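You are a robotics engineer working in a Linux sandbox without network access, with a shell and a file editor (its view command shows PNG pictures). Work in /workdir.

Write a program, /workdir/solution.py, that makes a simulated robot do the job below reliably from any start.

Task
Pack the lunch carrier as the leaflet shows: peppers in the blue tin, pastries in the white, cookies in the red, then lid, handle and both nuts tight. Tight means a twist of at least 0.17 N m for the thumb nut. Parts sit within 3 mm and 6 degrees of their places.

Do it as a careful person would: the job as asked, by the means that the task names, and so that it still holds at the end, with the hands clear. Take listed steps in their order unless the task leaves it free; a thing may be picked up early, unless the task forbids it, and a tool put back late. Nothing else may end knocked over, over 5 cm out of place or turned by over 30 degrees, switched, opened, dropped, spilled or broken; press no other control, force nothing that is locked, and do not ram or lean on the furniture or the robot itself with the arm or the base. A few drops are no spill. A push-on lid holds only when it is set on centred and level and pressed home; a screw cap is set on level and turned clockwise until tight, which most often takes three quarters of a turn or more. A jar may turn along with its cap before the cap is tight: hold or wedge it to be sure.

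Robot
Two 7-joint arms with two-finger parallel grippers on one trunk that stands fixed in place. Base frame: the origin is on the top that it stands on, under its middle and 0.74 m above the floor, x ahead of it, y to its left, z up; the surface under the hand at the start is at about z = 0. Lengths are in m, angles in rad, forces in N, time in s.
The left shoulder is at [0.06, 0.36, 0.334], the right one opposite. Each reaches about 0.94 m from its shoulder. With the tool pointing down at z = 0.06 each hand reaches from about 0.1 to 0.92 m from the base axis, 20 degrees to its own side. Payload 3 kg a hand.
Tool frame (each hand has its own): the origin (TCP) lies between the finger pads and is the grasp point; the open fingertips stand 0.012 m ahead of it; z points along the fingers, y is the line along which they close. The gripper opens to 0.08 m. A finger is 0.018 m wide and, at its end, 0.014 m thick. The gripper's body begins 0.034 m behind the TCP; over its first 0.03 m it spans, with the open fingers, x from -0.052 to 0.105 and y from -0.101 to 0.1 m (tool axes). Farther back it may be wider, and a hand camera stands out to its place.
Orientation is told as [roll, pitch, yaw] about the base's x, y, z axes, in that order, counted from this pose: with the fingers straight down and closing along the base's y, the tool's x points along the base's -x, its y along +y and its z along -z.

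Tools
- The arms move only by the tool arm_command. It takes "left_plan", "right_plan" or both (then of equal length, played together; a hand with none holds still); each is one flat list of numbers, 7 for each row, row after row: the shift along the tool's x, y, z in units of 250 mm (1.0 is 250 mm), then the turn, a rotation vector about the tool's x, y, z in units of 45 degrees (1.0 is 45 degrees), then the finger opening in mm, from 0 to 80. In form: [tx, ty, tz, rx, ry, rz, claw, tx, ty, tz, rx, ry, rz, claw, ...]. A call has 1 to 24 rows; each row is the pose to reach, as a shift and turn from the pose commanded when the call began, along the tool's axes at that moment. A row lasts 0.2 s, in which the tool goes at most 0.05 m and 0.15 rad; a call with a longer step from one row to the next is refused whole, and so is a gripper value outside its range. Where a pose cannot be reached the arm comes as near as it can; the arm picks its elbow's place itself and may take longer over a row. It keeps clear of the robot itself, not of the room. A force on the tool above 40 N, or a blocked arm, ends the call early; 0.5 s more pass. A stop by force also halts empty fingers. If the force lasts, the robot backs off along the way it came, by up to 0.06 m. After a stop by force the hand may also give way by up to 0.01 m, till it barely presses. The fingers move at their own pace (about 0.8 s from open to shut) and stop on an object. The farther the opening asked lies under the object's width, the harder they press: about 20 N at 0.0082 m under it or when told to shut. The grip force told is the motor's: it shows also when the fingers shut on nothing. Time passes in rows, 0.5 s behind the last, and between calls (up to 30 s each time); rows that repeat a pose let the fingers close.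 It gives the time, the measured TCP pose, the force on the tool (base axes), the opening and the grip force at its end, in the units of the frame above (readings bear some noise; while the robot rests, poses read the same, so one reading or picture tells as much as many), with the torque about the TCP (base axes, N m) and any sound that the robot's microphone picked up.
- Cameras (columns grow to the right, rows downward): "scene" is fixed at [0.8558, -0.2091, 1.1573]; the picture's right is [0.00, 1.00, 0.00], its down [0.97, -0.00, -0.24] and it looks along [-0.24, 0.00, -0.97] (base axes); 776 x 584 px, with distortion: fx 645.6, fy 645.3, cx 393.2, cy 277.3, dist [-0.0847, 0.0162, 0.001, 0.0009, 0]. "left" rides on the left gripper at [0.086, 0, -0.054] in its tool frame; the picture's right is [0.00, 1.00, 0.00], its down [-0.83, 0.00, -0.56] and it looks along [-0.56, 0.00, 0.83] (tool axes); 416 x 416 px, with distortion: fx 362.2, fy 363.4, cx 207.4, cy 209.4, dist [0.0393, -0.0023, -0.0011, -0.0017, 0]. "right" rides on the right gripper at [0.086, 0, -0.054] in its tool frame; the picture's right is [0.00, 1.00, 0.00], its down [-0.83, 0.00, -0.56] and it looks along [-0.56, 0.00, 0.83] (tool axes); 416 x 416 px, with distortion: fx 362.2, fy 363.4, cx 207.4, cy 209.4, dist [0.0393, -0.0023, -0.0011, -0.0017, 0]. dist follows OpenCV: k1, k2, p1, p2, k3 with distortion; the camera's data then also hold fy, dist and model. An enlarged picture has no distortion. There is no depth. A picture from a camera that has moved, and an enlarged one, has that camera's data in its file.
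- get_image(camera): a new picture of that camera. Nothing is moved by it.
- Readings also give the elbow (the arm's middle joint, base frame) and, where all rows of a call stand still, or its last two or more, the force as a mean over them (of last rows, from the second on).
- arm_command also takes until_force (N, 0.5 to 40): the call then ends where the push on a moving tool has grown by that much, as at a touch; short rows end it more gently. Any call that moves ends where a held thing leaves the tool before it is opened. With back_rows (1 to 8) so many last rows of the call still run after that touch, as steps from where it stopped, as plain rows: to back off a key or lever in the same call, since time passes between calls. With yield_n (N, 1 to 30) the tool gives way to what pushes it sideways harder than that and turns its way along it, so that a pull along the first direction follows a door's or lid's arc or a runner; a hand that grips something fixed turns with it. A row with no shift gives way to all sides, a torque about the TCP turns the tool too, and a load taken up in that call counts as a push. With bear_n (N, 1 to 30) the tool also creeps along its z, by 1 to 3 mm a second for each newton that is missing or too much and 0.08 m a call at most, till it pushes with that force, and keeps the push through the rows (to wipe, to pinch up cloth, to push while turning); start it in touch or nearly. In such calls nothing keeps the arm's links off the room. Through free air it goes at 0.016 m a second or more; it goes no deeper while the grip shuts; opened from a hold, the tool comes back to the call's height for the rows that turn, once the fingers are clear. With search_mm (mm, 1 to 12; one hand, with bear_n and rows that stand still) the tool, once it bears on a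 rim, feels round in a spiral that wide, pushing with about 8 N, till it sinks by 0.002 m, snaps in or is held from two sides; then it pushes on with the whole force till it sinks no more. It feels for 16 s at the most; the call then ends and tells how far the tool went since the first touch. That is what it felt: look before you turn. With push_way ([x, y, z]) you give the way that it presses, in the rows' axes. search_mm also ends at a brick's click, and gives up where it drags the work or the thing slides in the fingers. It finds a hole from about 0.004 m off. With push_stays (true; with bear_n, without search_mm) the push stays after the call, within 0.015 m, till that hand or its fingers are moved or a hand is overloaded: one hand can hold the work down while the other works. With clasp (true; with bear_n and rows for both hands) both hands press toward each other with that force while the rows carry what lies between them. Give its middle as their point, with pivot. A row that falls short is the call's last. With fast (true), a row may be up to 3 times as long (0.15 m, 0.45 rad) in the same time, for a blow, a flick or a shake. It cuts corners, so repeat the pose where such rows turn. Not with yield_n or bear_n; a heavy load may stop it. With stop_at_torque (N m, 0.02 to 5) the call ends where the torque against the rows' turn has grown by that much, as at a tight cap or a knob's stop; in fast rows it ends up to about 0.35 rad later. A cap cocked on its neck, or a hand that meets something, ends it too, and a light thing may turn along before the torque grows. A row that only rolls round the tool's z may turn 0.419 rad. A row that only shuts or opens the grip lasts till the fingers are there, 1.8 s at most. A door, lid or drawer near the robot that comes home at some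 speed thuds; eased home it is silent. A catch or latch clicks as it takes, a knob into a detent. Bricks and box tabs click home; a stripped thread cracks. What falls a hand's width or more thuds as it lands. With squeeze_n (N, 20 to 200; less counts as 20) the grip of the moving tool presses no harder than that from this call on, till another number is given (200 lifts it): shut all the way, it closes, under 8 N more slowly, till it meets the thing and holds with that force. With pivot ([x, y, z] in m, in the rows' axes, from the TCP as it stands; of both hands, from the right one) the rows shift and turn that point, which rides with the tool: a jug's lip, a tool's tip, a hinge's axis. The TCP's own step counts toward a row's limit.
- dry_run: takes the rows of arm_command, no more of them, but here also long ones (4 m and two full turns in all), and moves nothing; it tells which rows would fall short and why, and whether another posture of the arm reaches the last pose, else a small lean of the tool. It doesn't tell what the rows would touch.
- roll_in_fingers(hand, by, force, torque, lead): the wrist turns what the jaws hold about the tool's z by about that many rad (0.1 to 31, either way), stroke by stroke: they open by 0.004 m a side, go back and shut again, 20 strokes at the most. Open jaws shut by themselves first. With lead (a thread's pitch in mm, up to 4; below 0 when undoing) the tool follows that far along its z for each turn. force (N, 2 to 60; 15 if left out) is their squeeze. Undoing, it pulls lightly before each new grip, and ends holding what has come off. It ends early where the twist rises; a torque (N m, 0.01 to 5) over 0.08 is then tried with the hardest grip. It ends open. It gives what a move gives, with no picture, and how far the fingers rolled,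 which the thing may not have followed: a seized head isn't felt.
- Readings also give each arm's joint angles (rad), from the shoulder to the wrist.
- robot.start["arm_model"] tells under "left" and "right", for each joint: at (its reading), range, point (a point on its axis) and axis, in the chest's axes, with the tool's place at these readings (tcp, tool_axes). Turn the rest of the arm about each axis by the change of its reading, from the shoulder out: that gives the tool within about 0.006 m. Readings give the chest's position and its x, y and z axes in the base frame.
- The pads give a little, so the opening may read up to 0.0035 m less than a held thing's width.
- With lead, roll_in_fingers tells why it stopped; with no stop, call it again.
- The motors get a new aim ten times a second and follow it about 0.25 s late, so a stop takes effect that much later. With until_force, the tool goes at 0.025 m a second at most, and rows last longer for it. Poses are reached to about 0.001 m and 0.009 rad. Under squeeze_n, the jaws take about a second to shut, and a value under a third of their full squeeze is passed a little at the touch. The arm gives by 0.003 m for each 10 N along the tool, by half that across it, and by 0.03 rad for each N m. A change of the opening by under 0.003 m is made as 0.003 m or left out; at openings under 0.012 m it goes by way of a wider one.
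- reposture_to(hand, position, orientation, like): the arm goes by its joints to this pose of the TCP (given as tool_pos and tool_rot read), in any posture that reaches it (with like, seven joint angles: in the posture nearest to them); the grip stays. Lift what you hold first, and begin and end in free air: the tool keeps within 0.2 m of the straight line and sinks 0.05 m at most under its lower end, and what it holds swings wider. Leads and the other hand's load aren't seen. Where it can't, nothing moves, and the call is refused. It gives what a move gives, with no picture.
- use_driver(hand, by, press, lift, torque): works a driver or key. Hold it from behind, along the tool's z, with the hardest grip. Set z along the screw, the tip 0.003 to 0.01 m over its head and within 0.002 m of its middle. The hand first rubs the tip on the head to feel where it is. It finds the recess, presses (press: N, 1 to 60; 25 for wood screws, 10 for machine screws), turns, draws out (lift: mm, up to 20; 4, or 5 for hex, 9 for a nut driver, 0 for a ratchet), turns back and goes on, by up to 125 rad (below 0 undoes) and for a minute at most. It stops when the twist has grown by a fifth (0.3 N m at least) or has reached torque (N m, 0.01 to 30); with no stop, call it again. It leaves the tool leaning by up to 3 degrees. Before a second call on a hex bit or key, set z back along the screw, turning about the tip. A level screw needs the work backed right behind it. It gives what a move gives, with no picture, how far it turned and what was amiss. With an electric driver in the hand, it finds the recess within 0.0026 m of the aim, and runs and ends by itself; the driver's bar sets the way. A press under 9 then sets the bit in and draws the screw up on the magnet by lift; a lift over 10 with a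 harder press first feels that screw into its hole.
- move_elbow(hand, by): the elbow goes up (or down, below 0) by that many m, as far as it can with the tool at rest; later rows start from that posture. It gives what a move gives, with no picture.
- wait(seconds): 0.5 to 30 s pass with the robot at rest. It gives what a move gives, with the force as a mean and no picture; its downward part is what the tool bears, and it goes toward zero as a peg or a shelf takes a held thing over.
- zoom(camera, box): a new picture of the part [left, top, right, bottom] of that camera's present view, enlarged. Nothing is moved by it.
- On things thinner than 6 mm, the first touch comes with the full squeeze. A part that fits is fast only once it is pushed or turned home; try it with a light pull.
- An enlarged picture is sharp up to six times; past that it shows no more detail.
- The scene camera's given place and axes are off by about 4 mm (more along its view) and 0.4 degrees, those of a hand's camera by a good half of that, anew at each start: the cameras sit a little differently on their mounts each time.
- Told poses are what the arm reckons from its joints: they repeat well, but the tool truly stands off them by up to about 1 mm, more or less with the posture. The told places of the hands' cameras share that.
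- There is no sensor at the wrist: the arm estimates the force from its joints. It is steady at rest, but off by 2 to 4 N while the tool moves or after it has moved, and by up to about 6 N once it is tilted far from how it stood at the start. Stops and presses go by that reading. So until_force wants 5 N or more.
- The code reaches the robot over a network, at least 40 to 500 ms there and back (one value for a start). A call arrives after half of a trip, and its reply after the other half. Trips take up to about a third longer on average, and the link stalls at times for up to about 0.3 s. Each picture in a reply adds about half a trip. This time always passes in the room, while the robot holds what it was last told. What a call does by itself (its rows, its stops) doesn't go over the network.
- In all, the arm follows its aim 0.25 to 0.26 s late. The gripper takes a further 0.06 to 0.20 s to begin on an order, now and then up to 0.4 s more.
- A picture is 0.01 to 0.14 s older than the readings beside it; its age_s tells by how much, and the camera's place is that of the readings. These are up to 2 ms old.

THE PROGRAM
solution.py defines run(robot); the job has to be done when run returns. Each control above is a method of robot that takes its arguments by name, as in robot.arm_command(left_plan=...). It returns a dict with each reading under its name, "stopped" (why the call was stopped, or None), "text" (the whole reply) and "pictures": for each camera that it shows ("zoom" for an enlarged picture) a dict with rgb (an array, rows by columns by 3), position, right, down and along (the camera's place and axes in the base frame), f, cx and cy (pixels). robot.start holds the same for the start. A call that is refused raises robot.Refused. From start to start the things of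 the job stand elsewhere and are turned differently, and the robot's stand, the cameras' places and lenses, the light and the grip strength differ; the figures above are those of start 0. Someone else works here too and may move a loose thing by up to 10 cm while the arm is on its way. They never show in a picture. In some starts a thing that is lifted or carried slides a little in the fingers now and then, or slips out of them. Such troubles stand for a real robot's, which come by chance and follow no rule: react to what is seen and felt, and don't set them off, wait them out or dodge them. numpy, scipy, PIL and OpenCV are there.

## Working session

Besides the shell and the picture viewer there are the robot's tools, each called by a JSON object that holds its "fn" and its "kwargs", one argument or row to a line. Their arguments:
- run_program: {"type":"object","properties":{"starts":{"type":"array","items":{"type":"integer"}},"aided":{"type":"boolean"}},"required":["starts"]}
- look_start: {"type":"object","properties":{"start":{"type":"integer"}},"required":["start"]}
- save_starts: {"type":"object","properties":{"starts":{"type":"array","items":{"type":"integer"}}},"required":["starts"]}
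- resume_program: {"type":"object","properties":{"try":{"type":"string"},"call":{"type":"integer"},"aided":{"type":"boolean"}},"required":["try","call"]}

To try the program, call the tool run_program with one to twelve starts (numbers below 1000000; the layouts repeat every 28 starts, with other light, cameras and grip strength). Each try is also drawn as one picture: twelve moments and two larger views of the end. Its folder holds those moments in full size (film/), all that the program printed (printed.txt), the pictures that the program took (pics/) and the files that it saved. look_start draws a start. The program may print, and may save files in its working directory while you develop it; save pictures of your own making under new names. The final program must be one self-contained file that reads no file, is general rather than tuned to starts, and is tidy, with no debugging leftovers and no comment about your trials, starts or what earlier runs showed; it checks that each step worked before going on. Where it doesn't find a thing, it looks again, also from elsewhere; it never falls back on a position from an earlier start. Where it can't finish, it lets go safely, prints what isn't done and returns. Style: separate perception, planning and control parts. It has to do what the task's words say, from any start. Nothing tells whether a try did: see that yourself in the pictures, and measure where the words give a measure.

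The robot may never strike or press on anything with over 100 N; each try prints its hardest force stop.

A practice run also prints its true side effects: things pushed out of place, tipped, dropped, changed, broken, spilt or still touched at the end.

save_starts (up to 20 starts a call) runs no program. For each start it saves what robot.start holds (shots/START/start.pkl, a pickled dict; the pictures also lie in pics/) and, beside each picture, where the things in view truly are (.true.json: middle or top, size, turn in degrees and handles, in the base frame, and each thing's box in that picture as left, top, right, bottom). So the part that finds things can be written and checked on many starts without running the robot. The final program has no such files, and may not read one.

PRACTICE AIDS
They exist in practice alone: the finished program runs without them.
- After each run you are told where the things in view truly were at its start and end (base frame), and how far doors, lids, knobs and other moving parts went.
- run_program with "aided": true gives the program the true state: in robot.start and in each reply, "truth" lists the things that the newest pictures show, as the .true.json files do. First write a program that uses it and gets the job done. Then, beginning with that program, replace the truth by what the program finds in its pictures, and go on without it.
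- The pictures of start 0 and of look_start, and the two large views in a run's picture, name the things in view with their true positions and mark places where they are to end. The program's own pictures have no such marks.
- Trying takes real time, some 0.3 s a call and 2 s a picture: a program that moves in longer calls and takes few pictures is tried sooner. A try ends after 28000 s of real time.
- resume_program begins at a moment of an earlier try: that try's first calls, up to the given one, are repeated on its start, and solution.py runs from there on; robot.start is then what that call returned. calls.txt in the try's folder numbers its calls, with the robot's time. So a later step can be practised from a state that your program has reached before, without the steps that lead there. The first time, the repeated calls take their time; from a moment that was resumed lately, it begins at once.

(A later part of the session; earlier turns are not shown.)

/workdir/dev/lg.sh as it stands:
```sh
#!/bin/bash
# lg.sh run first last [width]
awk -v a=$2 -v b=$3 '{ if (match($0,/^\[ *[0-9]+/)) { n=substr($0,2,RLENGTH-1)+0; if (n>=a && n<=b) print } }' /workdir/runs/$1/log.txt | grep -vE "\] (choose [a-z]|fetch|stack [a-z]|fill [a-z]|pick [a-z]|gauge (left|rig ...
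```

{"fn": "run_program", "kwargs": {
  "starts": [22,13,27,17],
  "aided": true
}}

```text
start 22: the program ran to its end; ended at 1126 s after 618 calls; force stops 0; side effects: none; picture: runs/027_start22/film.png
truly, at the start (base frame, m): carrier frame middle [0.419, -0.203, 0.082], turned -165.0 degrees; blue food tin middle [0.64, -0.367, 0.036], turned 26.0 degrees; white food tin middle [0.634, -0.599, 0.03], turned -52.0 degrees; red food tin middle [0.276, -0.382, 0.018], turned 14.0 degrees; stuffed pepper middle [0.67, -0.051, 0.029], turned -57.0 degrees; stuffed pepper middle [0.655, 0.054, 0.029], turned 22.0 degrees; stuffed pepper middle [0.474, 0.148, 0.029], turned 73.0 degrees; stuffed pepper middle [0.631, 0.243, 0.029], turned -102.0 degrees; coiled pastry middle [0.583, -0.022, 0.019], turned -76.0 degrees; coiled pastry middle [0.567, 0.107, 0.019], turned 164.0 degrees; syrup cookie middle [0.507, -0.036, 0.019], turned -62.0 degrees; syrup cookie middle [0.497, 0.043, 0.019], turned -174.0 degrees; syrup cookie middle [0.545, 0.288, 0.014], turned 57.0 degrees; syrup cookie middle [0.42, 0.209, 0.019], turned 35.0 degrees; carrier lid middle [0.396, -0.592, 0.021], turned 1.0 degrees; carrier handle middle [0.347, 0.107, 0.009], turned -85.0 degrees
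truly, at the end (base frame, m): carrier frame middle [0.624, -0.291, 0.082], turned -130.0 degrees; blue food tin middle [0.624, -0.292, 0.032], turned 50.0 degrees; white food tin middle [0.625, -0.291, 0.076], turned 50.0 degrees; red food tin middle [0.624, -0.291, 0.11], turned 50.0 degrees; carrier lid middle [0.625, -0.291, 0.135], turned 37.0 degrees; carrier handle middle [0.625, -0.291, 0.17], turned -130.0 degrees; thumb nut middle [0.579, -0.345, 0.158], turned 161.0 degrees; thumb nut middle [0.669, -0.238, 0.158], turned 164.0 degrees; tin board middle [0.497, -0.554, 0.004], turned 89.0 degrees; teal t-shirt middle [0.184, -0.661, 0.031], its own corners (two of the hem, then the upper outer ends) [[0.15, -0.633, 0.002], [0.208, -0.644, 0.001], [0.27, -0.629, 0.001], [0.136, -0.698, 0.001]], the middle of its top edge [0.241, -0.676, 0.022], 20% lying open
While tightening the first nut: the nut is not between the fingers.
While tightening the second nut: a nut is not where it was seen.
While tightening the second nut: the nut is not between the fingers.
The carrier is packed.
[618 1126] end

start 13: the program ran to its end; ended at 737 s after 425 calls; force stops 0; side effects: none; picture: runs/027_start13/film.png
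truly, at the start (base frame, m): carrier frame middle [0.536, -0.18, 0.082], turned 19.0 degrees; blue food tin middle [0.599, -0.381, 0.036], turned -104.0 degrees; white food tin middle [0.614, -0.604, 0.03], turned 115.0 degrees; red food tin middle [0.319, -0.393, 0.023], turned 155.0 degrees; stuffed pepper middle [0.641, -0.049, 0.029], turned -110.0 degrees; stuffed pepper middle [0.63, 0.058, 0.029], turned 90.0 degrees; stuffed pepper middle [0.65, 0.119, 0.029], turned 17.0 degrees; stuffed pepper middle [0.59, 0.201, 0.029], turned 109.0 degrees; coiled pastry middle [0.555, -0.015, 0.019], turned 90.0 degrees; coiled pastry middle [0.548, 0.094, 0.019], turned -169.0 degrees; syrup cookie middle [0.459, -0.019, 0.019], turned -38.0 degrees; syrup cookie middle [0.478, 0.058, 0.019], turned 90.0 degrees; syrup cookie middle [0.415, 0.182, 0.019], turned -64.0 degrees; syrup cookie middle [0.489, 0.276, 0.016], turned 105.0 degrees; carrier lid middle [0.411, -0.622, 0.021], turned 38.0 degrees; carrier handle middle [0.388, 0.042, 0.03], turned 90.0 degrees
truly, at the end (base frame, m): carrier frame middle [0.536, -0.18, 0.082], turned 19.0 degrees; blue food tin middle [0.535, -0.181, 0.032], turned 19.0 degrees; white food tin middle [0.535, -0.18, 0.076], turned -161.0 degrees; red food tin middle [0.536, -0.181, 0.11], turned -161.0 degrees; carrier lid middle [0.536, -0.181, 0.135], turned 27.0 degrees; carrier handle middle [0.536, -0.181, 0.17], turned 19.0 degrees; thumb nut middle [0.469, -0.203, 0.164], turned -140.0 degrees; thumb nut middle [0.602, -0.158, 0.164], turned 175.0 degrees; tin board middle [0.502, -0.476, 0.004], turned 90.0 degrees; teal t-shirt middle [0.184, -0.661, 0.031], its own corners (two of the hem, then the upper outer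 ends) [[0.15, -0.633, 0.002], [0.208, -0.644, 0.001], [0.27, -0.629, 0.001], [0.136, -0.698, 0.001]], the middle of its top edge [0.241, -0.676, 0.022], 20% lying open
While packing a nut: the nut does not sit in its place.
While packing a nut: the nut is not where it was seen.
While packing a nut: the nut is not where it was seen.
While packing a nut: the nut is not where it was seen.
Not done: packing a nut, running the second nut down, tightening the first nut, tightening the second nut.
[425 737] end

start 27: the program ran to its end; ended at 917 s after 544 calls; force stops 0; side effects: none; picture: runs/027_start27/film.png
truly, at the start (base frame, m): carrier frame middle [0.43, -0.215, 0.082], turned -7.0 degrees; blue food tin middle [0.604, -0.379, 0.036], turned -98.0 degrees; white food tin middle [0.603, -0.576, 0.03], turned 32.0 degrees; red food tin middle [0.309, -0.409, 0.023], turned 170.0 degrees; stuffed pepper middle [0.63, -0.02, 0.029], turned 90.0 degrees; stuffed pepper middle [0.604, -0.106, 0.019], turned 148.0 degrees; stuffed pepper middle [0.578, 0.287, 0.021], turned -54.0 degrees; stuffed pepper middle [0.629, 0.159, 0.029], turned 101.0 degrees; coiled pastry middle [0.555, -0.015, 0.019], turned 90.0 degrees; coiled pastry middle [0.555, 0.075, 0.019], turned 90.0 degrees; syrup cookie middle [0.478, -0.02, 0.019], turned 90.0 degrees; syrup cookie middle [0.478, 0.058, 0.019], turned 90.0 degrees; syrup cookie middle [0.532, 0.148, 0.019], turned -129.0 degrees; syrup cookie middle [0.438, 0.282, 0.015], turned -34.0 degrees; carrier lid middle [0.419, -0.59, 0.021], turned 90.0 degrees; carrier handle middle [0.408, 0.06, 0.03], turned 90.0 degrees
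truly, at the end (base frame, m): carrier frame middle [0.325, -0.163, 0.082], turned -156.0 degrees; blue food tin middle [0.325, -0.164, 0.032], turned -156.0 degrees; white food tin middle [0.325, -0.163, 0.076], turned -156.0 degrees; red food tin middle [0.325, -0.163, 0.11], turned 24.0 degrees; carrier lid middle [0.324, -0.164, 0.135], turned 24.0 degrees; carrier handle middle [0.324, -0.163, 0.17], turned -156.0 degrees; thumb nut middle [0.389, -0.134, 0.158], turned -68.0 degrees; thumb nut middle [0.261, -0.192, 0.158], turned -55.0 degrees; tin board middle [0.494, -0.496, 0.004], turned 90.0 degrees; teal t-shirt middle [0.184, -0.661, 0.031], its own corners (two of the hem, then the upper outer ends) [[0.15, -0.633, 0.002], [0.208, -0.644, 0.001], [0.27, -0.629, 0.001], [0.136, -0.698, 0.001]], the middle of its top edge [0.241, -0.676, 0.022], 20% lying open
While tightening the second nut: a nut is not where it was seen.
The carrier is packed.
[544 917] end

start 17: the program ran to its end; ended at 898 s after 525 calls; force stops 0; side effects: none; picture: runs/027_start17/film.png
truly, at the start (base frame, m): carrier frame middle [0.459, -0.163, 0.082], turned 91.0 degrees; blue food tin middle [0.646, -0.345, 0.036], turned 78.0 degrees; white food tin middle [0.634, -0.553, 0.03], turned -168.0 degrees; red food tin middle [0.348, -0.366, 0.024], turned -34.0 degrees; stuffed pepper middle [0.65, -0.054, 0.029], turned 36.0 degrees; stuffed pepper middle [0.639, 0.067, 0.029], turned 97.0 degrees; stuffed pepper middle [0.646, 0.176, 0.029], turned 131.0 degrees; stuffed pepper middle [0.42, 0.192, 0.029], turned -89.0 degrees; coiled pastry middle [0.57, -0.03, 0.019], turned -91.0 degrees; coiled pastry middle [0.555, 0.075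, 0.019], turned 90.0 degrees; syrup cookie middle [0.494, -0.04, 0.019], turned -114.0 degrees; syrup cookie middle [0.455, 0.069, 0.019], turned -172.0 degrees; syrup cookie middle [0.57, 0.275, 0.016], turned 175.0 degrees; syrup cookie middle [0.474, 0.262, 0.019], turned 139.0 degrees; carrier lid middle [0.391, -0.563, 0.021], turned -59.0 degrees; carrier handle middle [0.408, 0.06, 0.03], turned 90.0 degrees
truly, at the end (base frame, m): carrier frame middle [0.459, -0.163, 0.082], turned 89.0 degrees; blue food tin middle [0.46, -0.163, 0.032], turned 89.0 degrees; white food tin middle [0.46, -0.164, 0.076], turned -91.0 degrees; red food tin middle [0.46, -0.162, 0.11], turned -91.0 degrees; carrier lid middle [0.46, -0.163, 0.135], turned -15.0 degrees; carrier handle middle [0.459, -0.164, 0.17], turned 89.0 degrees; thumb nut middle [0.461, -0.093, 0.158], turned 153.0 degrees; thumb nut middle [0.458, -0.233, 0.158], turned -114.0 degrees; tin board middle [0.52, -0.475, 0.004], turned 90.0 degrees; teal t-shirt middle [0.184, -0.661, 0.031], its own corners (two of the hem, then the upper outer ends) [[0.15, -0.633, 0.002], [0.208, -0.644, 0.001], [0.27, -0.629, 0.001], [0.136, -0.698, 0.001]], the middle of its top edge [0.241, -0.676, 0.022], 20% lying open
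While packing a nut: the nut sticks on its way down.
The carrier is packed.
[525 898] end
```

```bash
cd /workdir; for s in 22 13 27 17; do echo "== $s"; grep -E "leant|STALL|MISHAP|FAILED|twist ->|=====" runs/027_start$s/log.txt | cut -c1-170; done
```

```text
== 22
[  25   49.7] ===== 1 packing a blue tin
[  46   97.9] ===== 2 packing a pepper
[  65  133.0] ===== 3 packing a pepper
[  83  167.1] ===== 4 packing a pepper
[ 100  198.5] ===== 5 packing a pepper
[ 130  248.9] ===== 6 packing a white tin
[ 149  283.2] STALL right want [ 434.63 -254.37  216.63] h-164 gap 4.38768990266931 0.14782088146749164 [ 0.17 -0.29  0.11  2.73  0.08  0.69 -3.22] [ 0.26 -0.57  0.41  2.
[ 152  286.4] ===== 7 packing a pastry
[ 170  317.8] ===== 8 packing a pastry
[ 187  347.1] ===== 9 packing a red tin
[ 208  386.0] ===== 10 packing a cookie
[ 227  419.4] ===== 11 packing a cookie
[ 245  449.6] ===== 12 packing a cookie
[ 263  479.0] ===== 13 packing a cookie
[ 286  520.5] ===== 14 packing a lid
[ 307  553.4] ===== 15 packing a handle
[ 352  647.4] ===== 16 packing a nut
[ 370  677.4] STALL left want [ 351.35 -220.85  168.67] h-165 gap 4.64796059408974 0.06168595701320911 [ 1.16  0.49 -0.06  1.81  0.03  0.85 -1.79] [-0.75 -0.85  0.12  2.7
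[ 375  684.0] ===== 17 packing a nut
[ 396  715.5] STALL left want [ 485.69 -184.4   168.36] h-165 gap 4.644341293730933 0.16421680016024917 [ 1.03  0.61 -0.14  1.61  0.09  0.93 -2.02] [-0.74 -0.85  0.1   2.
[ 399  718.5] STALL left want [ 485.8  -184.2   216.37] h-165 gap 4.081502124068667 0.1281172535445162 [ 1.02  0.56 -0.14  1.59  0.07  1.   -2.01] [-0.74 -0.85  0.1   2.7
[ 402  721.7] ===== 18 running the second nut down
[ 446  827.6] ===== 19 tightening the first nut
[ 495  945.1] STALL left want [ 351.29 -218.88  166.98] h141 gap 4.034996268816323 0.5998523260713122 [ 1.    0.5   0.11  1.82 -0.07  0.83 -2.67] [-0.46  0.14  0.29  1.79
[ 505  959.1] twist -> 0.12 cpu 0.1
[ 506  961.5] MISHAP in tighten the nut is not between the fingers
[ 533 1002.6] twist -> 0.36 cpu 0.1
[ 535 1004.7] ===== 20 tightening the second nut
[ 541 1011.1] MISHAP in screw a nut is not where it was seen
[ 584 1067.9] twist -> 0.02 cpu 0.2
[ 587 1076.8] MISHAP in twist the nut is not between the fingers
[ 614 1117.9] twist -> 0.63 cpu 0.1
== 13
[  24   47.8] ===== 1 packing a blue tin
[  44   97.5] ===== 2 packing a pepper
[  62  130.2] ===== 3 packing a pepper
[  80  162.2] ===== 4 packing a pepper
[  97  192.4] ===== 5 packing a pepper
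[ 123  237.2] ===== 6 packing a white tin
[ 144  274.4] ===== 7 packing a pastry
[ 162  307.6] ===== 8 packing a pastry
[ 179  334.6] ===== 9 packing a red tin
[ 204  376.5] ===== 10 packing a cookie
[ 222  407.0] ===== 11 packing a cookie
[ 239  433.2] ===== 12 packing a cookie
[ 256  461.9] ===== 13 packing a cookie
[ 280  504.8] ===== 14 packing a lid
[ 301  537.2] ===== 15 packing a handle
[ 323  570.7] ===== 16 packing a nut
[ 341  600.3] STALL left want [ 468.38 -203.75  168.99] h-161 gap 4.80880245567424 0.1769914425360476 [ 0.93  0.62  0.02  1.59 -0.01  0.93 -1.86] [ 0.04 -0.78 -0.33  2.72
[ 344  603.0] STALL left want [ 468.44 -203.56  216.07] h-161 gap 4.812867787564956 0.07448451336700697 [ 0.92  0.57  0.02  1.57 -0.02  1.   -1.86] [ 0.04 -0.78 -0.34  2.
[ 347  606.1] ===== 17 packing a nut
[ 368  637.5] STALL left want [ 601.69 -158.19  169.37] h-161 gap 4.331670439358527 0.32486702581728266 [ 0.81  0.8  -0.06  1.28  0.03  1.06 -2.06] [ 0.05 -0.78 -0.35  2.
[ 371  640.2] STALL left want [ 601.87 -158.1   216.38] h-161 gap 5.257031361499612 0.5315230318565716 [ 0.81  0.76 -0.06  1.25  0.02  1.13 -2.04] [ 0.05 -0.78 -0.35  2.7
[ 374  643.3] MISHAP in confirm the nut does not sit in its place
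[ 389  668.3] MISHAP in inspect the nut is not where it was seen
[ 405  697.4] MISHAP in inspect the nut is not where it was seen
[ 423  729.4] MISHAP in inspect the nut is not where it was seen
[ 423  729.4] FAILED packing a nut
== 27
[  24   42.9] ===== 1 packing a blue tin
[  42   88.3] STALL right want [ 438.67 -159.27  215.88] h171 gap 4.317621549845014 0.7804952883343385 [ 0.56 -0.18 -0.09  2.62 -0.01  0.69 -2.51] [ 0.54  0.61 -0.06  1.1
[  45   91.0] ===== 2 packing a pepper
[  73  141.6] ===== 3 packing a pepper
[  91  169.6] ===== 4 packing a pepper
[ 110  202.3] ===== 5 packing a pepper
[ 146  264.3] ===== 6 packing a white tin
[ 166  295.9] ===== 7 packing a pastry
[ 188  329.8] ===== 8 packing a pastry
[ 207  356.8] ===== 9 packing a red tin
[ 233  395.4] ===== 10 packing a cookie
[ 251  424.7] ===== 11 packing a cookie
[ 268  449.0] ===== 12 packing a cookie
[ 287  479.6] ===== 13 packing a cookie
[ 308  512.8] ===== 14 packing a lid
[ 329  543.4] ===== 15 packing a handle
[ 346  568.6] STALL left want [ 430.35 -215.21  177.55] h173 gap 6.188351067405185 0.19161624479748246 [ 0.98  0.67  0.07  1.45 -0.19  1.2  -2.14] [-0.2  -0.6  -0.31  2.5
[ 349  570.9] STALL left want [ 430.57 -215.87  221.87] h173 gap 6.235125165377796 0.12811725354451586 [ 0.97  0.63  0.08  1.43 -0.19  1.26 -2.15] [-0.2  -0.6  -0.31  2.5
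[ 352  573.5] ===== 16 packing a nut
[ 370  598.5] STALL left want [ 499.7  -223.02  169.55] h173 gap 4.148746396581982 0.2784114162496256 [ 0.83  0.74  0.12  1.39 -0.1   1.03 -2.29] [ 0.09  0.3  -0.26  1.56
[ 373  600.8] STALL left want [ 499.7 -223.1  216.2] h173 gap 4.024676398190678 0.04010704565915759 [ 0.83  0.69  0.13  1.36 -0.1   1.1  -2.29] [ 0.09  0.3  -0.26  1.56  
[ 376  603.6] ===== 17 packing a nut
[ 399  637.6] ===== 18 running the second nut down
[ 445  745.3] ===== 19 tightening the first nut
[ 499  857.0] twist -> 0.35 cpu 0.1
[ 501  858.7] ===== 20 tightening the second nut
[ 506  861.0] MISHAP in screw a nut is not where it was seen
[ 538  908.4] twist -> 0.45 cpu 0.1
[ 542  914.6] STALL left want [480. 500. 360.] h0 gap 4.011234224026306 0.3668718453677364 [ 0.65 -0.56 -0.87  2.35 -0.44  1.21  0.04] [-0.81 -0.26  0.13  2.28  0.04  1.1
== 17
[  25   43.7] ===== 1 packing a blue tin
[  45   92.7] ===== 2 packing a pepper
[  63  123.2] ===== 3 packing a pepper
[  81  150.8] ===== 4 packing a pepper
[  99  183.2] ===== 5 packing a pepper
[ 116  211.3] ===== 6 packing a white tin
[ 138  249.5] ===== 7 packing a pastry
[ 156  277.4] ===== 8 packing a pastry
[ 176  312.8] ===== 9 packing a red tin
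[ 202  353.7] ===== 10 packing a cookie
[ 220  383.4] ===== 11 packing a cookie
[ 242  418.6] ===== 12 packing a cookie
[ 260  448.8] ===== 13 packing a cookie
[ 281  483.4] ===== 14 packing a lid
[ 304  516.2] ===== 15 packing a handle
[ 326  546.3] ===== 16 packing a nut
[ 348  579.0] ===== 17 packing a nut
[ 364  602.6] MISHAP in stack the nut sticks on its way down
[ 405  657.4] ===== 18 running the second nut down
[ 449  751.4] ===== 19 tightening the first nut
[ 506  873.8] twist -> 0.28 cpu 0.1
[ 508  875.6] ===== 20 tightening the second nut
[ 522  892.3] twist -> 0.32 cpu 0.1
```

View /workdir/runs/027_start22/film.png

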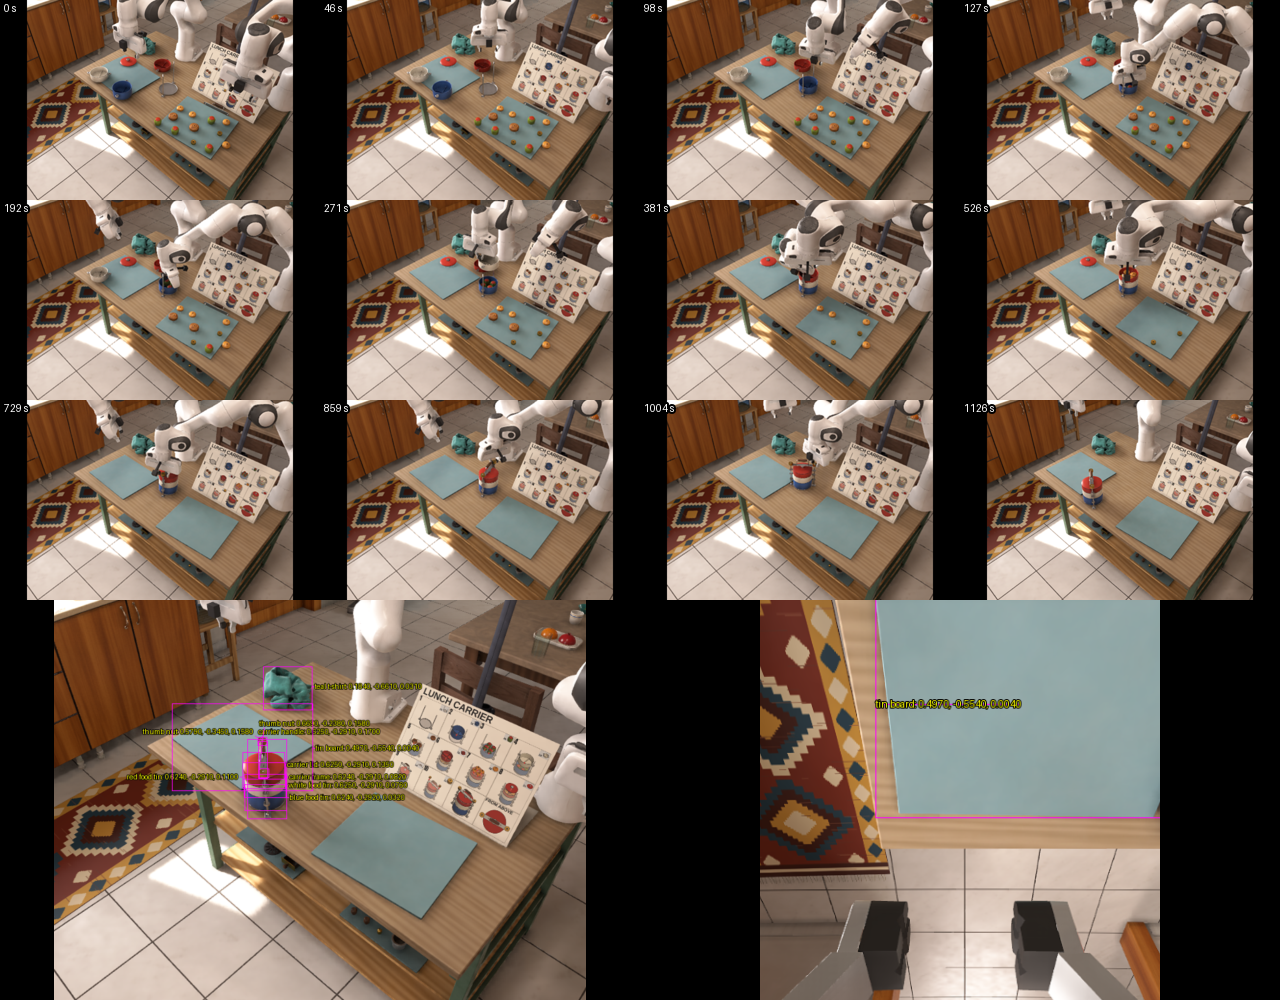

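```bash
cd /workdir; bash dev/lg.sh 027_start22 446 535 190
```

```text
[ 446 827.6] arm {L: 2} l [ 486.8 -184. 216.2] h140.8 F[ 0. -0.1 -0.8] Tz0.2 w30.5/0.1 
[ 446 827.6] done running the second nut down
[ 446 827.6] ===== 19 tightening the first nut
[ 446 827.6] screw 
[ 448 827.6] choose -> left pick [ 351.59 -222.89 173.5 ] h166 lean 0 release [ 351.59 -222.89 167.3 ] h-164 lean 0 gripcost 0.0 cpu 0.5
[ 449 831.0] arm {L: 8} l [ 351.5 -222.8 207.3] h-164.6 F[-1. 1.9 0.3] Tz0.23 w37.4/0.0 
[ 451 831.0] fit082 reach_nut | nut p=[ 352.12 -219.54 157.42] yaw=15.8 tilt=0.0 q=0.72 d=[ 0.53 3.35 -0.58] r=[-0. -0. 0.] slips [[-0.4, -0.6, -0.2], [0.3, -0.1, 0.3]] paint 1.00 cpu 0.5
[ 452 834.7] arm {L: 3, U: 6.0} l [ 352.3 -218.8 167.5] h-164.3 F[ 0.3 -0.5 1.2] Tz0.44 w37.4/0.1 
[ 453 837.5] arm {L: 6, sq: 200} l [ 352.6 -218.5 167.8] h-109.3 F[2.3 0.2 0.9] Tz0.32 w24.0/41.3 
[ 454 839.3] arm {L: 5} l [ 352.3 -219. 167.5] h140.4 F[ 1.4 -1.2 0.5] Tz0.29 w24.0/41.3 
[ 455 842.4] arm {L: 8, sq: 200} l [ 352. -218.5 166.9] h-109.5 F[-2.5 1.4 0.8] Tz0.3 w22.6/41.1 
[ 456 845.0] arm {L: 5} l [ 352.1 -218.7 166.7] h140.7 F[-1. -1.4 0.9] Tz0.17 w22.6/41.1 
[ 457 848.2] arm {L: 8, sq: 200} l [ 351.8 -218.7 168.2] h-109.4 F[-2.4 -1. 0.8] Tz0.13 w24.2/40.8 
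[ 458 850.0] arm {L: 5} l [ 351.8 -218.7 167.9] h140.5 F[-2.2 -1.6 1. ] Tz0.3 w24.2/40.7 
[ 459 854.0] arm {L: 8, sq: 200} l [ 351.7 -218.8 168.1] h-109.4 F[-1.5 -0.3 -0.4] Tz0.31 w22.6/41.1 
[ 460 855.8] arm {L: 5} l [ 351.7 -218.6 167.8] h140.5 F[-2.2 -0.2 -0.2] Tz0.14 w22.6/40.6 
[ 461 859.0] arm {L: 8, sq: 200} l [ 351.9 -218.6 167.5] h-109.2 F[-1.5 -2.2 0.9] Tz0.19 w24.2/41.3 
[ 462 860.7] arm {L: 5} l [ 351.9 -218.6 167.2] h140.4 F[-0.9 -1.9 -0.6] Tz0.24 w24.2/41.0 
[ 463 864.0] arm {L: 8, sq: 200} l [ 352. -218.5 168. ] h-109.1 F[-2.6 -0.1 0.2] Tz-0.01 w22.6/41.5 
[ 464 865.8] arm {L: 5} l [ 352.3 -218.9 167.8] h140.7 F[ 0.5 -1.3 -0.2] Tz0.15 w22.6/41.0 
[ 465 869.0] arm {L: 8, sq: 200} l [ 352. -218.8 166.8] h-109.4 F[-1.8 1. 0.9] Tz0.09 w24.0/40.8 
[ 466 871.5] arm {L: 5} l [ 352. -219. 166.6] h140.7 F[ 0.1 -3.7 0.6] Tz0.12 w24.0/41.0 
[ 467 875.4] arm {L: 8, sq: 200} l [ 352. -218.8 168.2] h-109.3 F[-1.3 1. 2.9] Tz0.19 w22.8/41.1 
[ 468 877.2] arm {L: 5} l [ 352. -219. 167.9] h140.6 F[-1. -0.8 1.6] Tz0.23 w22.6/40.6 
[ 469 880.2] arm {L: 8, sq: 200} l [ 352.1 -218.5 167. ] h-109.2 F[-1.3 0.3 1.9] Tz0.17 w24.0/41.2 
[ 470 882.1] arm {L: 5} l [ 352.2 -219.2 166.6] h140.4 F[ 0.2 -2.3 0.5] Tz0.23 w24.0/41.4 
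[ 471 885.5] arm {L: 8, sq: 200} l [ 352. -218.8 166.7] h-109.2 F[-2.6 -0.3 0.5] Tz0.08 w23.0/41.2 
[ 472 888.0] arm {L: 5} l [ 352. -219.1 166.4] h140.7 F[ 1.5 -1.7 0.2] Tz0.04 w22.6/40.9 
[ 473 892.1] arm {L: 8, sq: 200} l [ 352. -218.9 168.2] h-109.6 F[-1.4 1.3 0.6] Tz0.1 w24.0/41.5 
[ 474 893.9] arm {L: 5} l [ 352. -218.8 167.9] h140.3 F[-1.7 -1.1 0.9] Tz0.15 w24.0/41.3 
[ 475 897.1] arm {L: 8, sq: 200} l [ 351.9 -218.7 167.1] h-109.5 F[-0.6 -1.2 0.6] Tz0.01 w22.8/40.9 
[ 476 898.8] arm {L: 5} l [ 351.9 -218.7 166.8] h140.5 F[ 0.9 -1.1 -0.5] Tz0.23 w22.6/40.8 
[ 477 902.2] arm {L: 8, sq: 200} l [ 351.9 -218.7 167. ] h-109.4 F[-0.8 -0.5 0.9] Tz0.25 w24.0/40.8 
[ 478 904.8] arm {L: 5} l [ 351.8 -218.7 166.7] h140.6 F[ 0.5 -1.3 0.4] Tz0.28 w24.0/40.6 
[ 479 908.7] arm {L: 8, sq: 200} l [ 352.1 -218.5 168.2] h-109.3 F[-3. 3.5 3.2] Tz0.12 w22.8/40.7 
[ 480 910.4] arm {L: 5} l [ 352.1 -219.3 167.7] h140.3 F[-1.7 0.6 4.4] Tz0.13 w22.8/41.1 
[ 481 913.5] arm {L: 8, sq: 200} l [ 352. -218.9 166.9] h-109.1 F[-0.8 -0.1 -0.1] Tz0.13 w24.0/40.7 
[ 482 915.3] arm {L: 5} l [ 352. -219.2 166.7] h140.4 F[-0.5 -2.8 0.4] Tz0.26 w24.0/40.5 
[ 483 918.5] arm {L: 8, sq: 200} l [ 352.2 -218.3 166.8] h-109.3 F[-2.5 -1.1 -0.2] Tz0.33 w22.6/40.5 
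[ 484 920.2] arm {L: 5} l [ 352.3 -219.2 166.5] h140.6 F[-0.6 -0.9 0.9] Tz0.2 w22.6/41.4 
[ 484 920.2] tighten left 
[ 485 923.6] arm {L: 8, sq: 200} l [ 351.5 -218.9 167.2] h-109.3 F[-1.8 1.3 0.1] Tz0.37 w24.0/40.8 
[ 486 925.4] arm {L: 5} l [ 351.5 -219. 166.9] h140.3 F[-2.8 -1.5 0.8] Tz0.24 w24.0/41.0 
[ 487 928.4] arm {L: 8, sq: 200} l [ 351.5 -218.7 166.7] h-109.3 F[-3.1 0.1 1.1] Tz0.1 w22.6/40.7 
[ 488 930.1] arm {L: 5} l [ 351.9 -219.5 166.3] h140.5 F[-0.3 -2.8 0.7] Tz0.14 w22.6/41.1 
[ 489 933.3] arm {L: 8, sq: 200} l [ 351.4 -219. 166.7] h-109.2 F[-4.1 0.7 0.7] Tz0.2 w24.0/41.0 
[ 490 935.0] arm {L: 5} l [ 351.4 -219.2 166.4] h140.5 F[-0.5 -3.6 1.2] Tz0.08 w24.0/41.0 
[ 491 938.2] arm {L: 8, sq: 200} l [ 351.2 -218.2 166.8] h-109.3 F[-3.7 1.5 0.4] Tz0.22 w22.3/41.6 
[ 492 940.1] arm {L: 5} l [ 351.5 -219. 166.8] h140.7 F[-3.2 1. 1. ] Tz0.25 w22.3/40.8 
[ 493 943.3] arm {L: 8, sq: 200} l [ 351. -218.9 167.5] h-109.2 F[-1.9 2.1 2.2] Tz0.38 w24.0/41.1 
[ 494 945.1] arm {L: 5} l [ 355.1 -217.6 167.4] h141.2 F[ 4.3 1.3 -0.1] Tz0.44 w22.6/41.3 
[ 495 945.1] STALL left want [ 351.29 -218.88 166.98] h141 gap 4.034996268816323 0.5998523260713122 [ 1. 0.5 0.11 1.82 -0.07 0.83 -2.67] [-0.46 0.14 0.29 1.79 0.25 1.57 -2.48] every row is i
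[ 495 945.1] twist 
[ 496 949.2] arm {L: 8, sq: 200} l [ 354.3 -219.7 167.2] h-110.0 F[ 4. -2.8 0.7] Tz0.05 w24.0/40.8 
[ 497 950.1] arm {L: 1} l [ 353.6 -218.7 167.2] h-114.4 F[ 3.4 -1.9 1.8] Tz0.31 w23.8/40.9 
[ 498 951.1] arm {L: 1} l [ 353.3 -218.7 167.2] h-119.6 F[ 3.2 -0.5 -0.9] Tz0.17 w23.3/41.3 
[ 499 952.1] arm {L: 1} l [ 352.6 -219. 167.1] h-125.3 F[ 1.2 -0.8 0.9] Tz0.06 w22.6/40.7 
[ 500 953.0] arm {L: 1} l [ 352.2 -219.1 167.1] h-129.2 F[ 0.3 0.5 -2. ] Tz0.4 w22.3/40.6 
[ 501 954.0] arm {L: 1} l [ 354.3 -217.6 167.2] h-134.0 F[2.6 2. 2.2] Tz0.62 w22.3/41.2 
[ 502 954.9] arm {L: 1} l [ 355.3 -217.6 167.2] h-139.2 F[5. 1.4 1.1] Tz0.43 w22.3/41.1 
[ 503 956.0] arm {L: 1} l [ 355.8 -217.7 167.4] h-144.4 F[5. 1.5 0.2] Tz0.4 w22.3/40.9 
[ 504 957.0] arm {L: 1} l [ 355.7 -217.9 167.5] h-149.1 F[4.2 0.5 0.5] Tz0.35 w22.6/42.2 
[ 505 959.1] arm {L: 1} l [ 355.8 -217.8 167.5] h-149.2 F[-0.6 -1.7 -2. ] Tz0.23 w30.5/0.1 
[ 505 959.1] twist -> 0.12 cpu 0.1
[ 506 961.5] arm {L: 5, sq: 200} l [ 352.1 -219.3 167.2] h-110.3 F[-0.3 -0.7 -0.9] Tz0.11 w0.0/31.4 
[ 506 961.5] MISHAP in tighten the nut is not between the fingers
[ 506 961.5] take_stock
[ 507 962.7] arm {L: 2} l [ 352.9 -218.4 216. ] h-110.2 F[-1.4 -2.1 0.8] Tz0.09 w0.0/32.4 
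[ 507 962.7] survey
[ 508 967.8] arm {L: 20, R: 20} l [398.5 150.6 461.4] h0.0 F[-0.1 0.9 -0.3] Tz0.16 w0.0/32.1 r [ 308. -419.8 485.9] h0.0 F[ 1.5 -1.8 -0.8] Tz-0.18 w79.9/0.0 
[ 509 969.4] elbow right [-0.39 -0.81 0.12 2.34 0.02 1.81 -0.31] 
[ 512 973.1] arm {L: 6, R: 6} l [560.6 250.5 357. ] h0.0 F[-0.5 0.5 0.3] Tz0.17 w0.0/31.1 r [ 521.1 -279.4 427.3] h-0.1 F[ 1.7 -0.5 -4.8] Tz0.09 w79.9/0.0 
[ 515 976.6] arm {L: 6, R: 6} l [560.7 31.8 356. ] h0.1 F[ 0.1 0.8 -0.2] Tz0.3 w0.0/31.7 r [ 541.7 -519.3 426.7] h-0.1 F[-0.1 1.3 -1.9] Tz0.19 w79.9/0.2 
[ 516 977.9] elbow left [ 0.76 0.56 -0.41 1.23 0.43 1.95 0.4 ] 
[ 518 977.9] survey -> 
[ 518 977.9] screw 
[ 520 977.9] choose -> left pick [ 366.92 -204.16 168.03] h-41 lean 0 release [ 366.92 -204.16 167.3 ] h-41 lean 0 gripcost 0.0 cpu 0.4
[ 521 984.3] arm {L: 13, R: 13} l [ 366.4 -204.9 208.5] h-41.2 F[ 0.6 0.1 -0.4] Tz0.0 w37.9/0.1 r [ 327.3 -498.7 363.4] h70.0 F[ 2.4 1.6 -3.1] Tz0.21 w79.9/0.1 
[ 523 984.3] fit083 reach_nut | nut p=[ 364.87 -201.63 151.24] yaw=-41.1 tilt=0.0 q=0.79 d=[-2.05 2.53 -1.28] r=[-0. 0. 0.] slips [[0.1, -0.2, -0.7], [0.4, -0.4, 0.9]] paint 1.00 cpu 0.6
[ 524 988.1] arm {L: 3, U: 6.0} l [ 364.7 -202.1 167.5] h-41.3 F[-0.6 -0.6 -0.4] Tz0.39 w37.9/0.1 
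[ 524 988.1] tighten left 
[ 525 990.9] arm {L: 6, sq: 200} l [ 364.4 -201.6 167.6] h14.0 F[-1.7 0.3 -0.7] Tz0.41 w23.3/40.9 
[ 526 992.6] arm {L: 5} l [ 366.1 -202.4 167.4] h-95.7 F[ 4.8 -1.6 -0.8] Tz0.5 w22.6/40.8 
[ 526 992.6] twist 
[ 527 996.6] arm {L: 8, sq: 200} l [ 364.1 -203.5 167.6] h13.4 F[ 0.9 -3.8 -0.1] Tz0.16 w24.0/40.5 
[ 528 997.6] arm {L: 1} l [ 364.8 -203.1 167.4] h8.7 F[ 1.9 -3.7 -1.3] Tz0.47 w23.5/41.1 
[ 529 998.6] arm {L: 1} l [ 364.2 -202.7 167.6] h3.7 F[ 0.5 -0.4 -0.1] Tz0.35 w23.3/40.9 
[ 530 999.5] arm {L: 1} l [ 364.8 -202.7 167.5] h-1.6 F[ 1.2 -2.8 0.5] Tz0.12 w22.6/41.1 
[ 531 1000.5] arm {L: 1} l [ 364.3 -202.5 167.6] h-5.5 F[-2.6 -1. 0.5] Tz0.7 w22.6/41.3 
[ 532 1001.4] arm {L: 1} l [ 364.8 -202.4 167.6] h-10.3 F[-1.3 -0.2 -1.5] Tz0.55 w22.8/41.1 
[ 533 1002.6] arm {L: 1} l [ 364.7 -202.4 167.6] h-11.4 F[-0.2 0.5 0.2] Tz0.19 w31.0/0.1 
[ 533 1002.6] twist -> 0.36 cpu 0.1
[ 534 1003.5] arm {L: 1} l [ 364.8 -202.4 167.6] h-11.4 F[-0.1 0.5 0. ] Tz0.2 w31.0/0.0 
[ 535 1004.7] arm {L: 2} l [ 364.7 -201.9 215.9] h-11.4 F[-0.6 -1.6 -0.4] Tz0.22 w31.0/0.0 
[ 535 1004.7] done tightening the first nut
[ 535 1004.7] ===== 20 tightening the second nut
[ 535 1004.7] screw 
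```

```bash
cd /workdir; bash dev/lg.sh 027_start27 470 540 190 | grep -v "^[a-z]"
```

```text
[ 470 797.1] arm {L: 8, sq: 200} l [ 498.5 -224. 167.3] h-132.6 F[-1.1 2.4 -1. ] Tz-0.05 w23.9/42.7 
[ 471 798.6] arm {L: 5} l [ 498.3 -224.7 167.3] h117.5 F[ 0.7 0.7 -2.5] Tz-0.06 w23.9/42.9 
[ 472 801.6] arm {L: 8, sq: 200} l [ 498.5 -224.2 167.5] h-132.2 F[-1.8 0.5 -1.7] Tz0.05 w22.4/43.5 
[ 473 803.2] arm {L: 5} l [ 498.4 -224.8 167.2] h117.3 F[-1. 0.6 -2.1] Tz0.03 w22.4/43.2 
[ 474 806.0] arm {L: 8, sq: 200} l [ 498.5 -223.8 167.4] h-132.4 F[-1.2 -1. -3.7] Tz0.01 w23.9/43.2 
[ 475 807.6] arm {L: 5} l [ 498.4 -224.5 167. ] h117.4 F[-0.6 -0.5 -1.8] Tz-0.01 w23.9/42.9 
[ 476 810.6] arm {L: 8, sq: 200} l [ 498.4 -223.9 167.5] h-132.3 F[-0.9 0.3 -3. ] Tz0.13 w22.4/43.2 
[ 477 812.2] arm {L: 5} l [ 498.3 -224.3 167.2] h117.5 F[-1.1 2.4 -3.1] Tz0.02 w22.4/42.4 
[ 478 815.2] arm {L: 8, sq: 200} l [ 498.1 -224.2 167.4] h-132.4 F[ 1. 0. -1.3] Tz0.04 w23.9/43.2 
[ 479 816.8] arm {L: 5} l [ 498.1 -223.9 167.1] h117.2 F[ 0.3 0.5 -2.8] Tz-0.06 w23.9/43.1 
[ 480 819.7] arm {L: 8, sq: 200} l [ 498.4 -223.8 167.2] h-132.2 F[-1.3 -1.6 -2. ] Tz0.06 w22.4/43.0 
[ 481 821.3] arm {L: 5} l [ 498.7 -224.7 166.9] h117.5 F[ 0.9 0.8 -3.5] Tz0.07 w22.4/43.0 
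[ 482 824.1] arm {L: 8, sq: 200} l [ 498.7 -223.8 167.3] h-132.5 F[-0.6 3.8 -3.8] Tz-0.02 w23.9/42.8 
[ 483 825.8] arm {L: 5} l [ 498.4 -224.7 167. ] h117.4 F[-0.6 2.4 -1.7] Tz-0.01 w23.9/43.5 
[ 484 828.8] arm {L: 8, sq: 200} l [ 498.5 -224.1 168.2] h-132.5 F[-1.7 0.1 -1.5] Tz-0.03 w22.4/42.3 
[ 485 830.4] arm {L: 5} l [ 498.3 -224.6 167.9] h117.4 F[ 0.9 2.1 -1.9] Tz-0.02 w22.4/42.9 
[ 486 833.4] arm {L: 8, sq: 200} l [ 498.5 -224. 168.1] h-132.4 F[-2.5 1.1 -1.1] Tz0.02 w23.9/42.7 
[ 487 834.9] arm {L: 5} l [ 498.4 -224.6 167.6] h117.3 F[ 0.3 -0.9 -1.3] Tz-0.05 w23.9/43.3 
[ 488 837.9] arm {L: 8, sq: 200} l [ 498.3 -224.1 167.7] h-132.3 F[ 0.9 -0.2 -2.4] Tz0.03 w22.4/44.2 
[ 489 839.5] arm {L: 5} l [ 498.2 -224.4 167.4] h117.5 F[-0.3 0.4 -2.6] Tz0.02 w22.4/43.4 
[ 489 839.5] tighten left 
[ 490 842.5] arm {L: 8, sq: 200} l [ 498.4 -224.1 167.7] h-132.3 F[-0.7 1.7 -2.3] Tz0.13 w23.9/43.1 
[ 491 844.0] arm {L: 5} l [ 498.3 -224.5 167.4] h117.7 F[ 0. 0. -0.8] Tz-0.01 w23.9/43.3 
[ 492 847.0] arm {L: 8, sq: 200} l [ 498.3 -224.1 167.3] h-132.5 F[ 1. -1.2 -2.9] Tz0.05 w22.6/42.7 
[ 493 848.6] arm {L: 5} l [ 496.1 -224.4 167.1] h117.2 F[-5.1 2.4 -0.6] Tz0.06 w23.4/42.9 
[ 493 848.6] twist 
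[ 494 852.2] arm {L: 8, sq: 200} l [ 497.6 -224.3 167.1] h-132.5 F[-3.5 4.7 -2.2] Tz-0.1 w23.4/42.5 
[ 495 853.1] arm {L: 1} l [ 498. -224.1 167.1] h-137.8 F[-5. 2.7 -2.7] Tz-0.27 w22.6/42.9 
[ 496 853.9] arm {L: 1} l [ 498.4 -223.9 167.1] h-141.9 F[-0.5 -0.5 -3.4] Tz0.25 w22.4/42.6 
[ 497 854.7] arm {L: 1} l [ 498.4 -224.1 167.1] h-146.4 F[ 0.5 -0.2 -1.8] Tz0.54 w22.6/43.1 
[ 498 855.5] arm {L: 1} l [ 498.6 -224.2 167. ] h-151.9 F[ 1.4 0. -0.2] Tz0.49 w23.4/42.4 
[ 499 857.0] arm {L: 1} l [ 498.6 -224.2 167. ] h-152.4 F[0.3 1.7 0.3] Tz0.14 w30.4/0.0 
[ 499 857.0] twist -> 0.35 cpu 0.1
[ 500 857.7] arm {L: 1} l [ 498.6 -224.2 167. ] h-152.4 F[0.3 1.7 0.3] Tz0.16 w30.4/0.0 
[ 501 858.7] arm {L: 2} l [ 498.3 -224.3 216.6] h-152.4 F[ 0. 1.6 -2. ] Tz-0.1 w30.4/0.0 
[ 501 858.7] done tightening the first nut
[ 501 858.7] ===== 20 tightening the second nut
[ 501 858.7] screw 
[ 503 858.7] choose -> left pick [ 359.97 -206.46 167.94] h173 lean 0 release [ 359.97 -206.46 167.3 ] h172 lean 0 gripcost 0.0 cpu 0.4
[ 504 861.0] arm {L: 5} l [ 360. -205.9 207.6] h172.3 F[ 0.9 0.4 -2.5] Tz-0.01 w37.2/0.1 
[ 506 861.0] fit083 reach_nut | nut p=[ 356.49 -206.52 152.27] yaw=173.0 tilt=0.0 q=0.09 d=[-3.48 -0.06 -0.17] r=[-0. -0. -0.] slips [[0.2, -0.1, -0.0], [0.6, 0.1, 0.1]] paint 0.72 cpu 0.5
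[ 506 861.0] MISHAP in screw a nut is not where it was seen
[ 506 861.0] take_stock
[ 507 862.6] arm {L: 1} l [ 360.1 -205.9 215.7] h172.4 F[ 1.3 1.8 -1.8] Tz0.02 w37.2/0.0 
[ 507 862.6] survey
[ 508 868.1] arm {L: 24, R: 24} l [397.4 138. 456.7] h-5.9 F[ 0.2 1.5 -2.3] Tz-0.09 w37.2/0.0 r [ 308.7 -420.3 485.2] h-0.3 F[-1.3 0.8 -1.5] Tz0.2 w37.4/0.1 
[ 509 869.5] elbow right [-0.52 -0.82 0.2 2.34 0.06 1.81 -0.38] 
[ 510 870.3] arm {L: 1} l [398.8 150.5 462. ] h-0.3 F[ 0.3 0.9 -1.1] Tz-0.03 w37.2/0.1 
[ 513 873.1] arm {L: 6, R: 6} l [560.6 248.7 357.2] h0.2 F[-1.1 1.8 -1.8] Tz0.09 w37.2/0.0 r [ 521.4 -280.2 426.2] h-0.2 F[-1.6 1.2 -1.4] Tz0.47 w37.4/0.1 
[ 516 876.0] arm {L: 6, R: 6} l [561.1 31.4 357.5] h0.0 F[ 0.2 4.1 -1.2] Tz0.15 w37.2/0.1 r [ 541.8 -518.8 426.4] h-0.1 F[-1.7 1.6 -1. ] Tz0.28 w37.4/0.1 
[ 517 877.1] elbow left [ 0.74 0.56 -0.38 1.23 0.43 1.95 0.4 ] 
[ 519 877.1] survey -> 
[ 519 877.1] screw 
[ 521 877.1] choose -> left pick [ 384.4 -134.95 167.77] h-37 lean 0 release [ 384.4 -134.95 167.3 ] h-38 lean 0 gripcost 0.0 cpu 0.5
[ 522 882.8] arm {L: 13, R: 13} l [ 384.1 -135.2 207.6] h-37.9 F[ 1.2 -0.4 -0.4] Tz0.11 w37.2/0.1 r [ 352.4 -427.8 363.6] h70.1 F[ 0. -0.9 0.2] Tz0.14 w37.4/0.0 
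[ 524 882.8] fit084 reach_nut | nut p=[ 389.37 -133.72 153.11] yaw=142.6 tilt=0.0 q=0.80 d=[4.97 1.23 0.84] r=[-0. 0. -0.] slips [[-0.8, 0.2, -0.0], [-0.3, -0.4, -0.1]] paint 1.00 cpu 0.6
[ 525 886.0] arm {L: 3, U: 6.0} l [ 389.8 -134.2 167.6] h-37.9 F[-0.3 -0.7 -3.8] Tz-0.02 w37.2/0.1 
[ 526 888.4] arm {L: 6, sq: 200} l [ 390.5 -134.2 167.9] h17.0 F[ 0.2 1.5 -1.3] Tz0.05 w22.4/43.3 
[ 527 890.0] arm {L: 5} l [ 390.5 -134.3 167.7] h-93.1 F[-0.7 1.1 -1.6] Tz0.07 w23.9/43.3 
[ 528 893.1] arm {L: 8, sq: 200} l [ 390.6 -134. 167.5] h17.0 F[ 3.3 -0.5 -2.3] Tz0.07 w23.4/43.5 
[ 529 894.6] arm {L: 5} l [ 389.9 -134.9 167.3] h-93.1 F[ 1.6 -5.1 -2.1] Tz0.09 w22.6/43.1 
[ 529 894.6] tighten left 
[ 530 897.9] arm {L: 8, sq: 200} l [ 390.6 -135.6 167.8] h17.0 F[ 1.7 -2.9 -3.1] Tz0.04 w23.9/43.2 
[ 531 899.5] arm {L: 5} l [ 388.7 -135.2 167.9] h-92.9 F[-2.9 -1.4 0.9] Tz0.12 w22.6/43.0 
[ 531 899.5] twist 
[ 532 903.0] arm {L: 8, sq: 200} l [ 390.3 -133.4 167.6] h17.0 F[ 1.9 2.2 -0.1] Tz0.02 w23.9/43.4 
[ 533 903.8] arm {L: 1} l [ 389.8 -133.7 167.5] h12.0 F[ 0.1 1.1 -1.9] Tz0.12 w23.4/43.3 
[ 534 904.6] arm {L: 1} l [ 390. -133.8 167.5] h7.0 F[ 0.5 -0.3 -1.9] Tz-0.15 w22.9/43.1 
[ 535 905.3] arm {L: 1} l [ 389.9 -133.9 167.5] h2.0 F[-0.7 -0.9 -4.4] Tz0.05 w22.6/43.0 
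[ 536 906.1] arm {L: 1} l [ 390.2 -134. 167.5] h-1.8 F[-0.2 0.9 -3.5] Tz0.54 w22.6/43.2 
[ 537 906.9] arm {L: 1} l [ 390.5 -134.2 167.5] h-7.0 F[-2.2 -0.1 -2.9] Tz0.43 w22.9/43.0 
[ 538 908.4] arm {L: 1} l [ 390.5 -134.2 167.6] h-8.1 F[-1.7 0.8 -2.6] Tz-0.02 w30.9/0.0 
[ 538 908.4] twist -> 0.45 cpu 0.1
[ 539 909.4] arm {L: 1} l [ 390.5 -134.2 167.5] h-8.1 F[-1.8 0.8 -2.6] Tz-0.02 w30.9/0.1 
[ 540 910.4] arm {L: 2} l [ 390.2 -133.7 216.1] h-8.1 F[-0.3 -0.7 -3.3] Tz0.02 w30.9/0.1 
[ 540 910.4] done tightening the second nut
[ 540 910.4] retire
```

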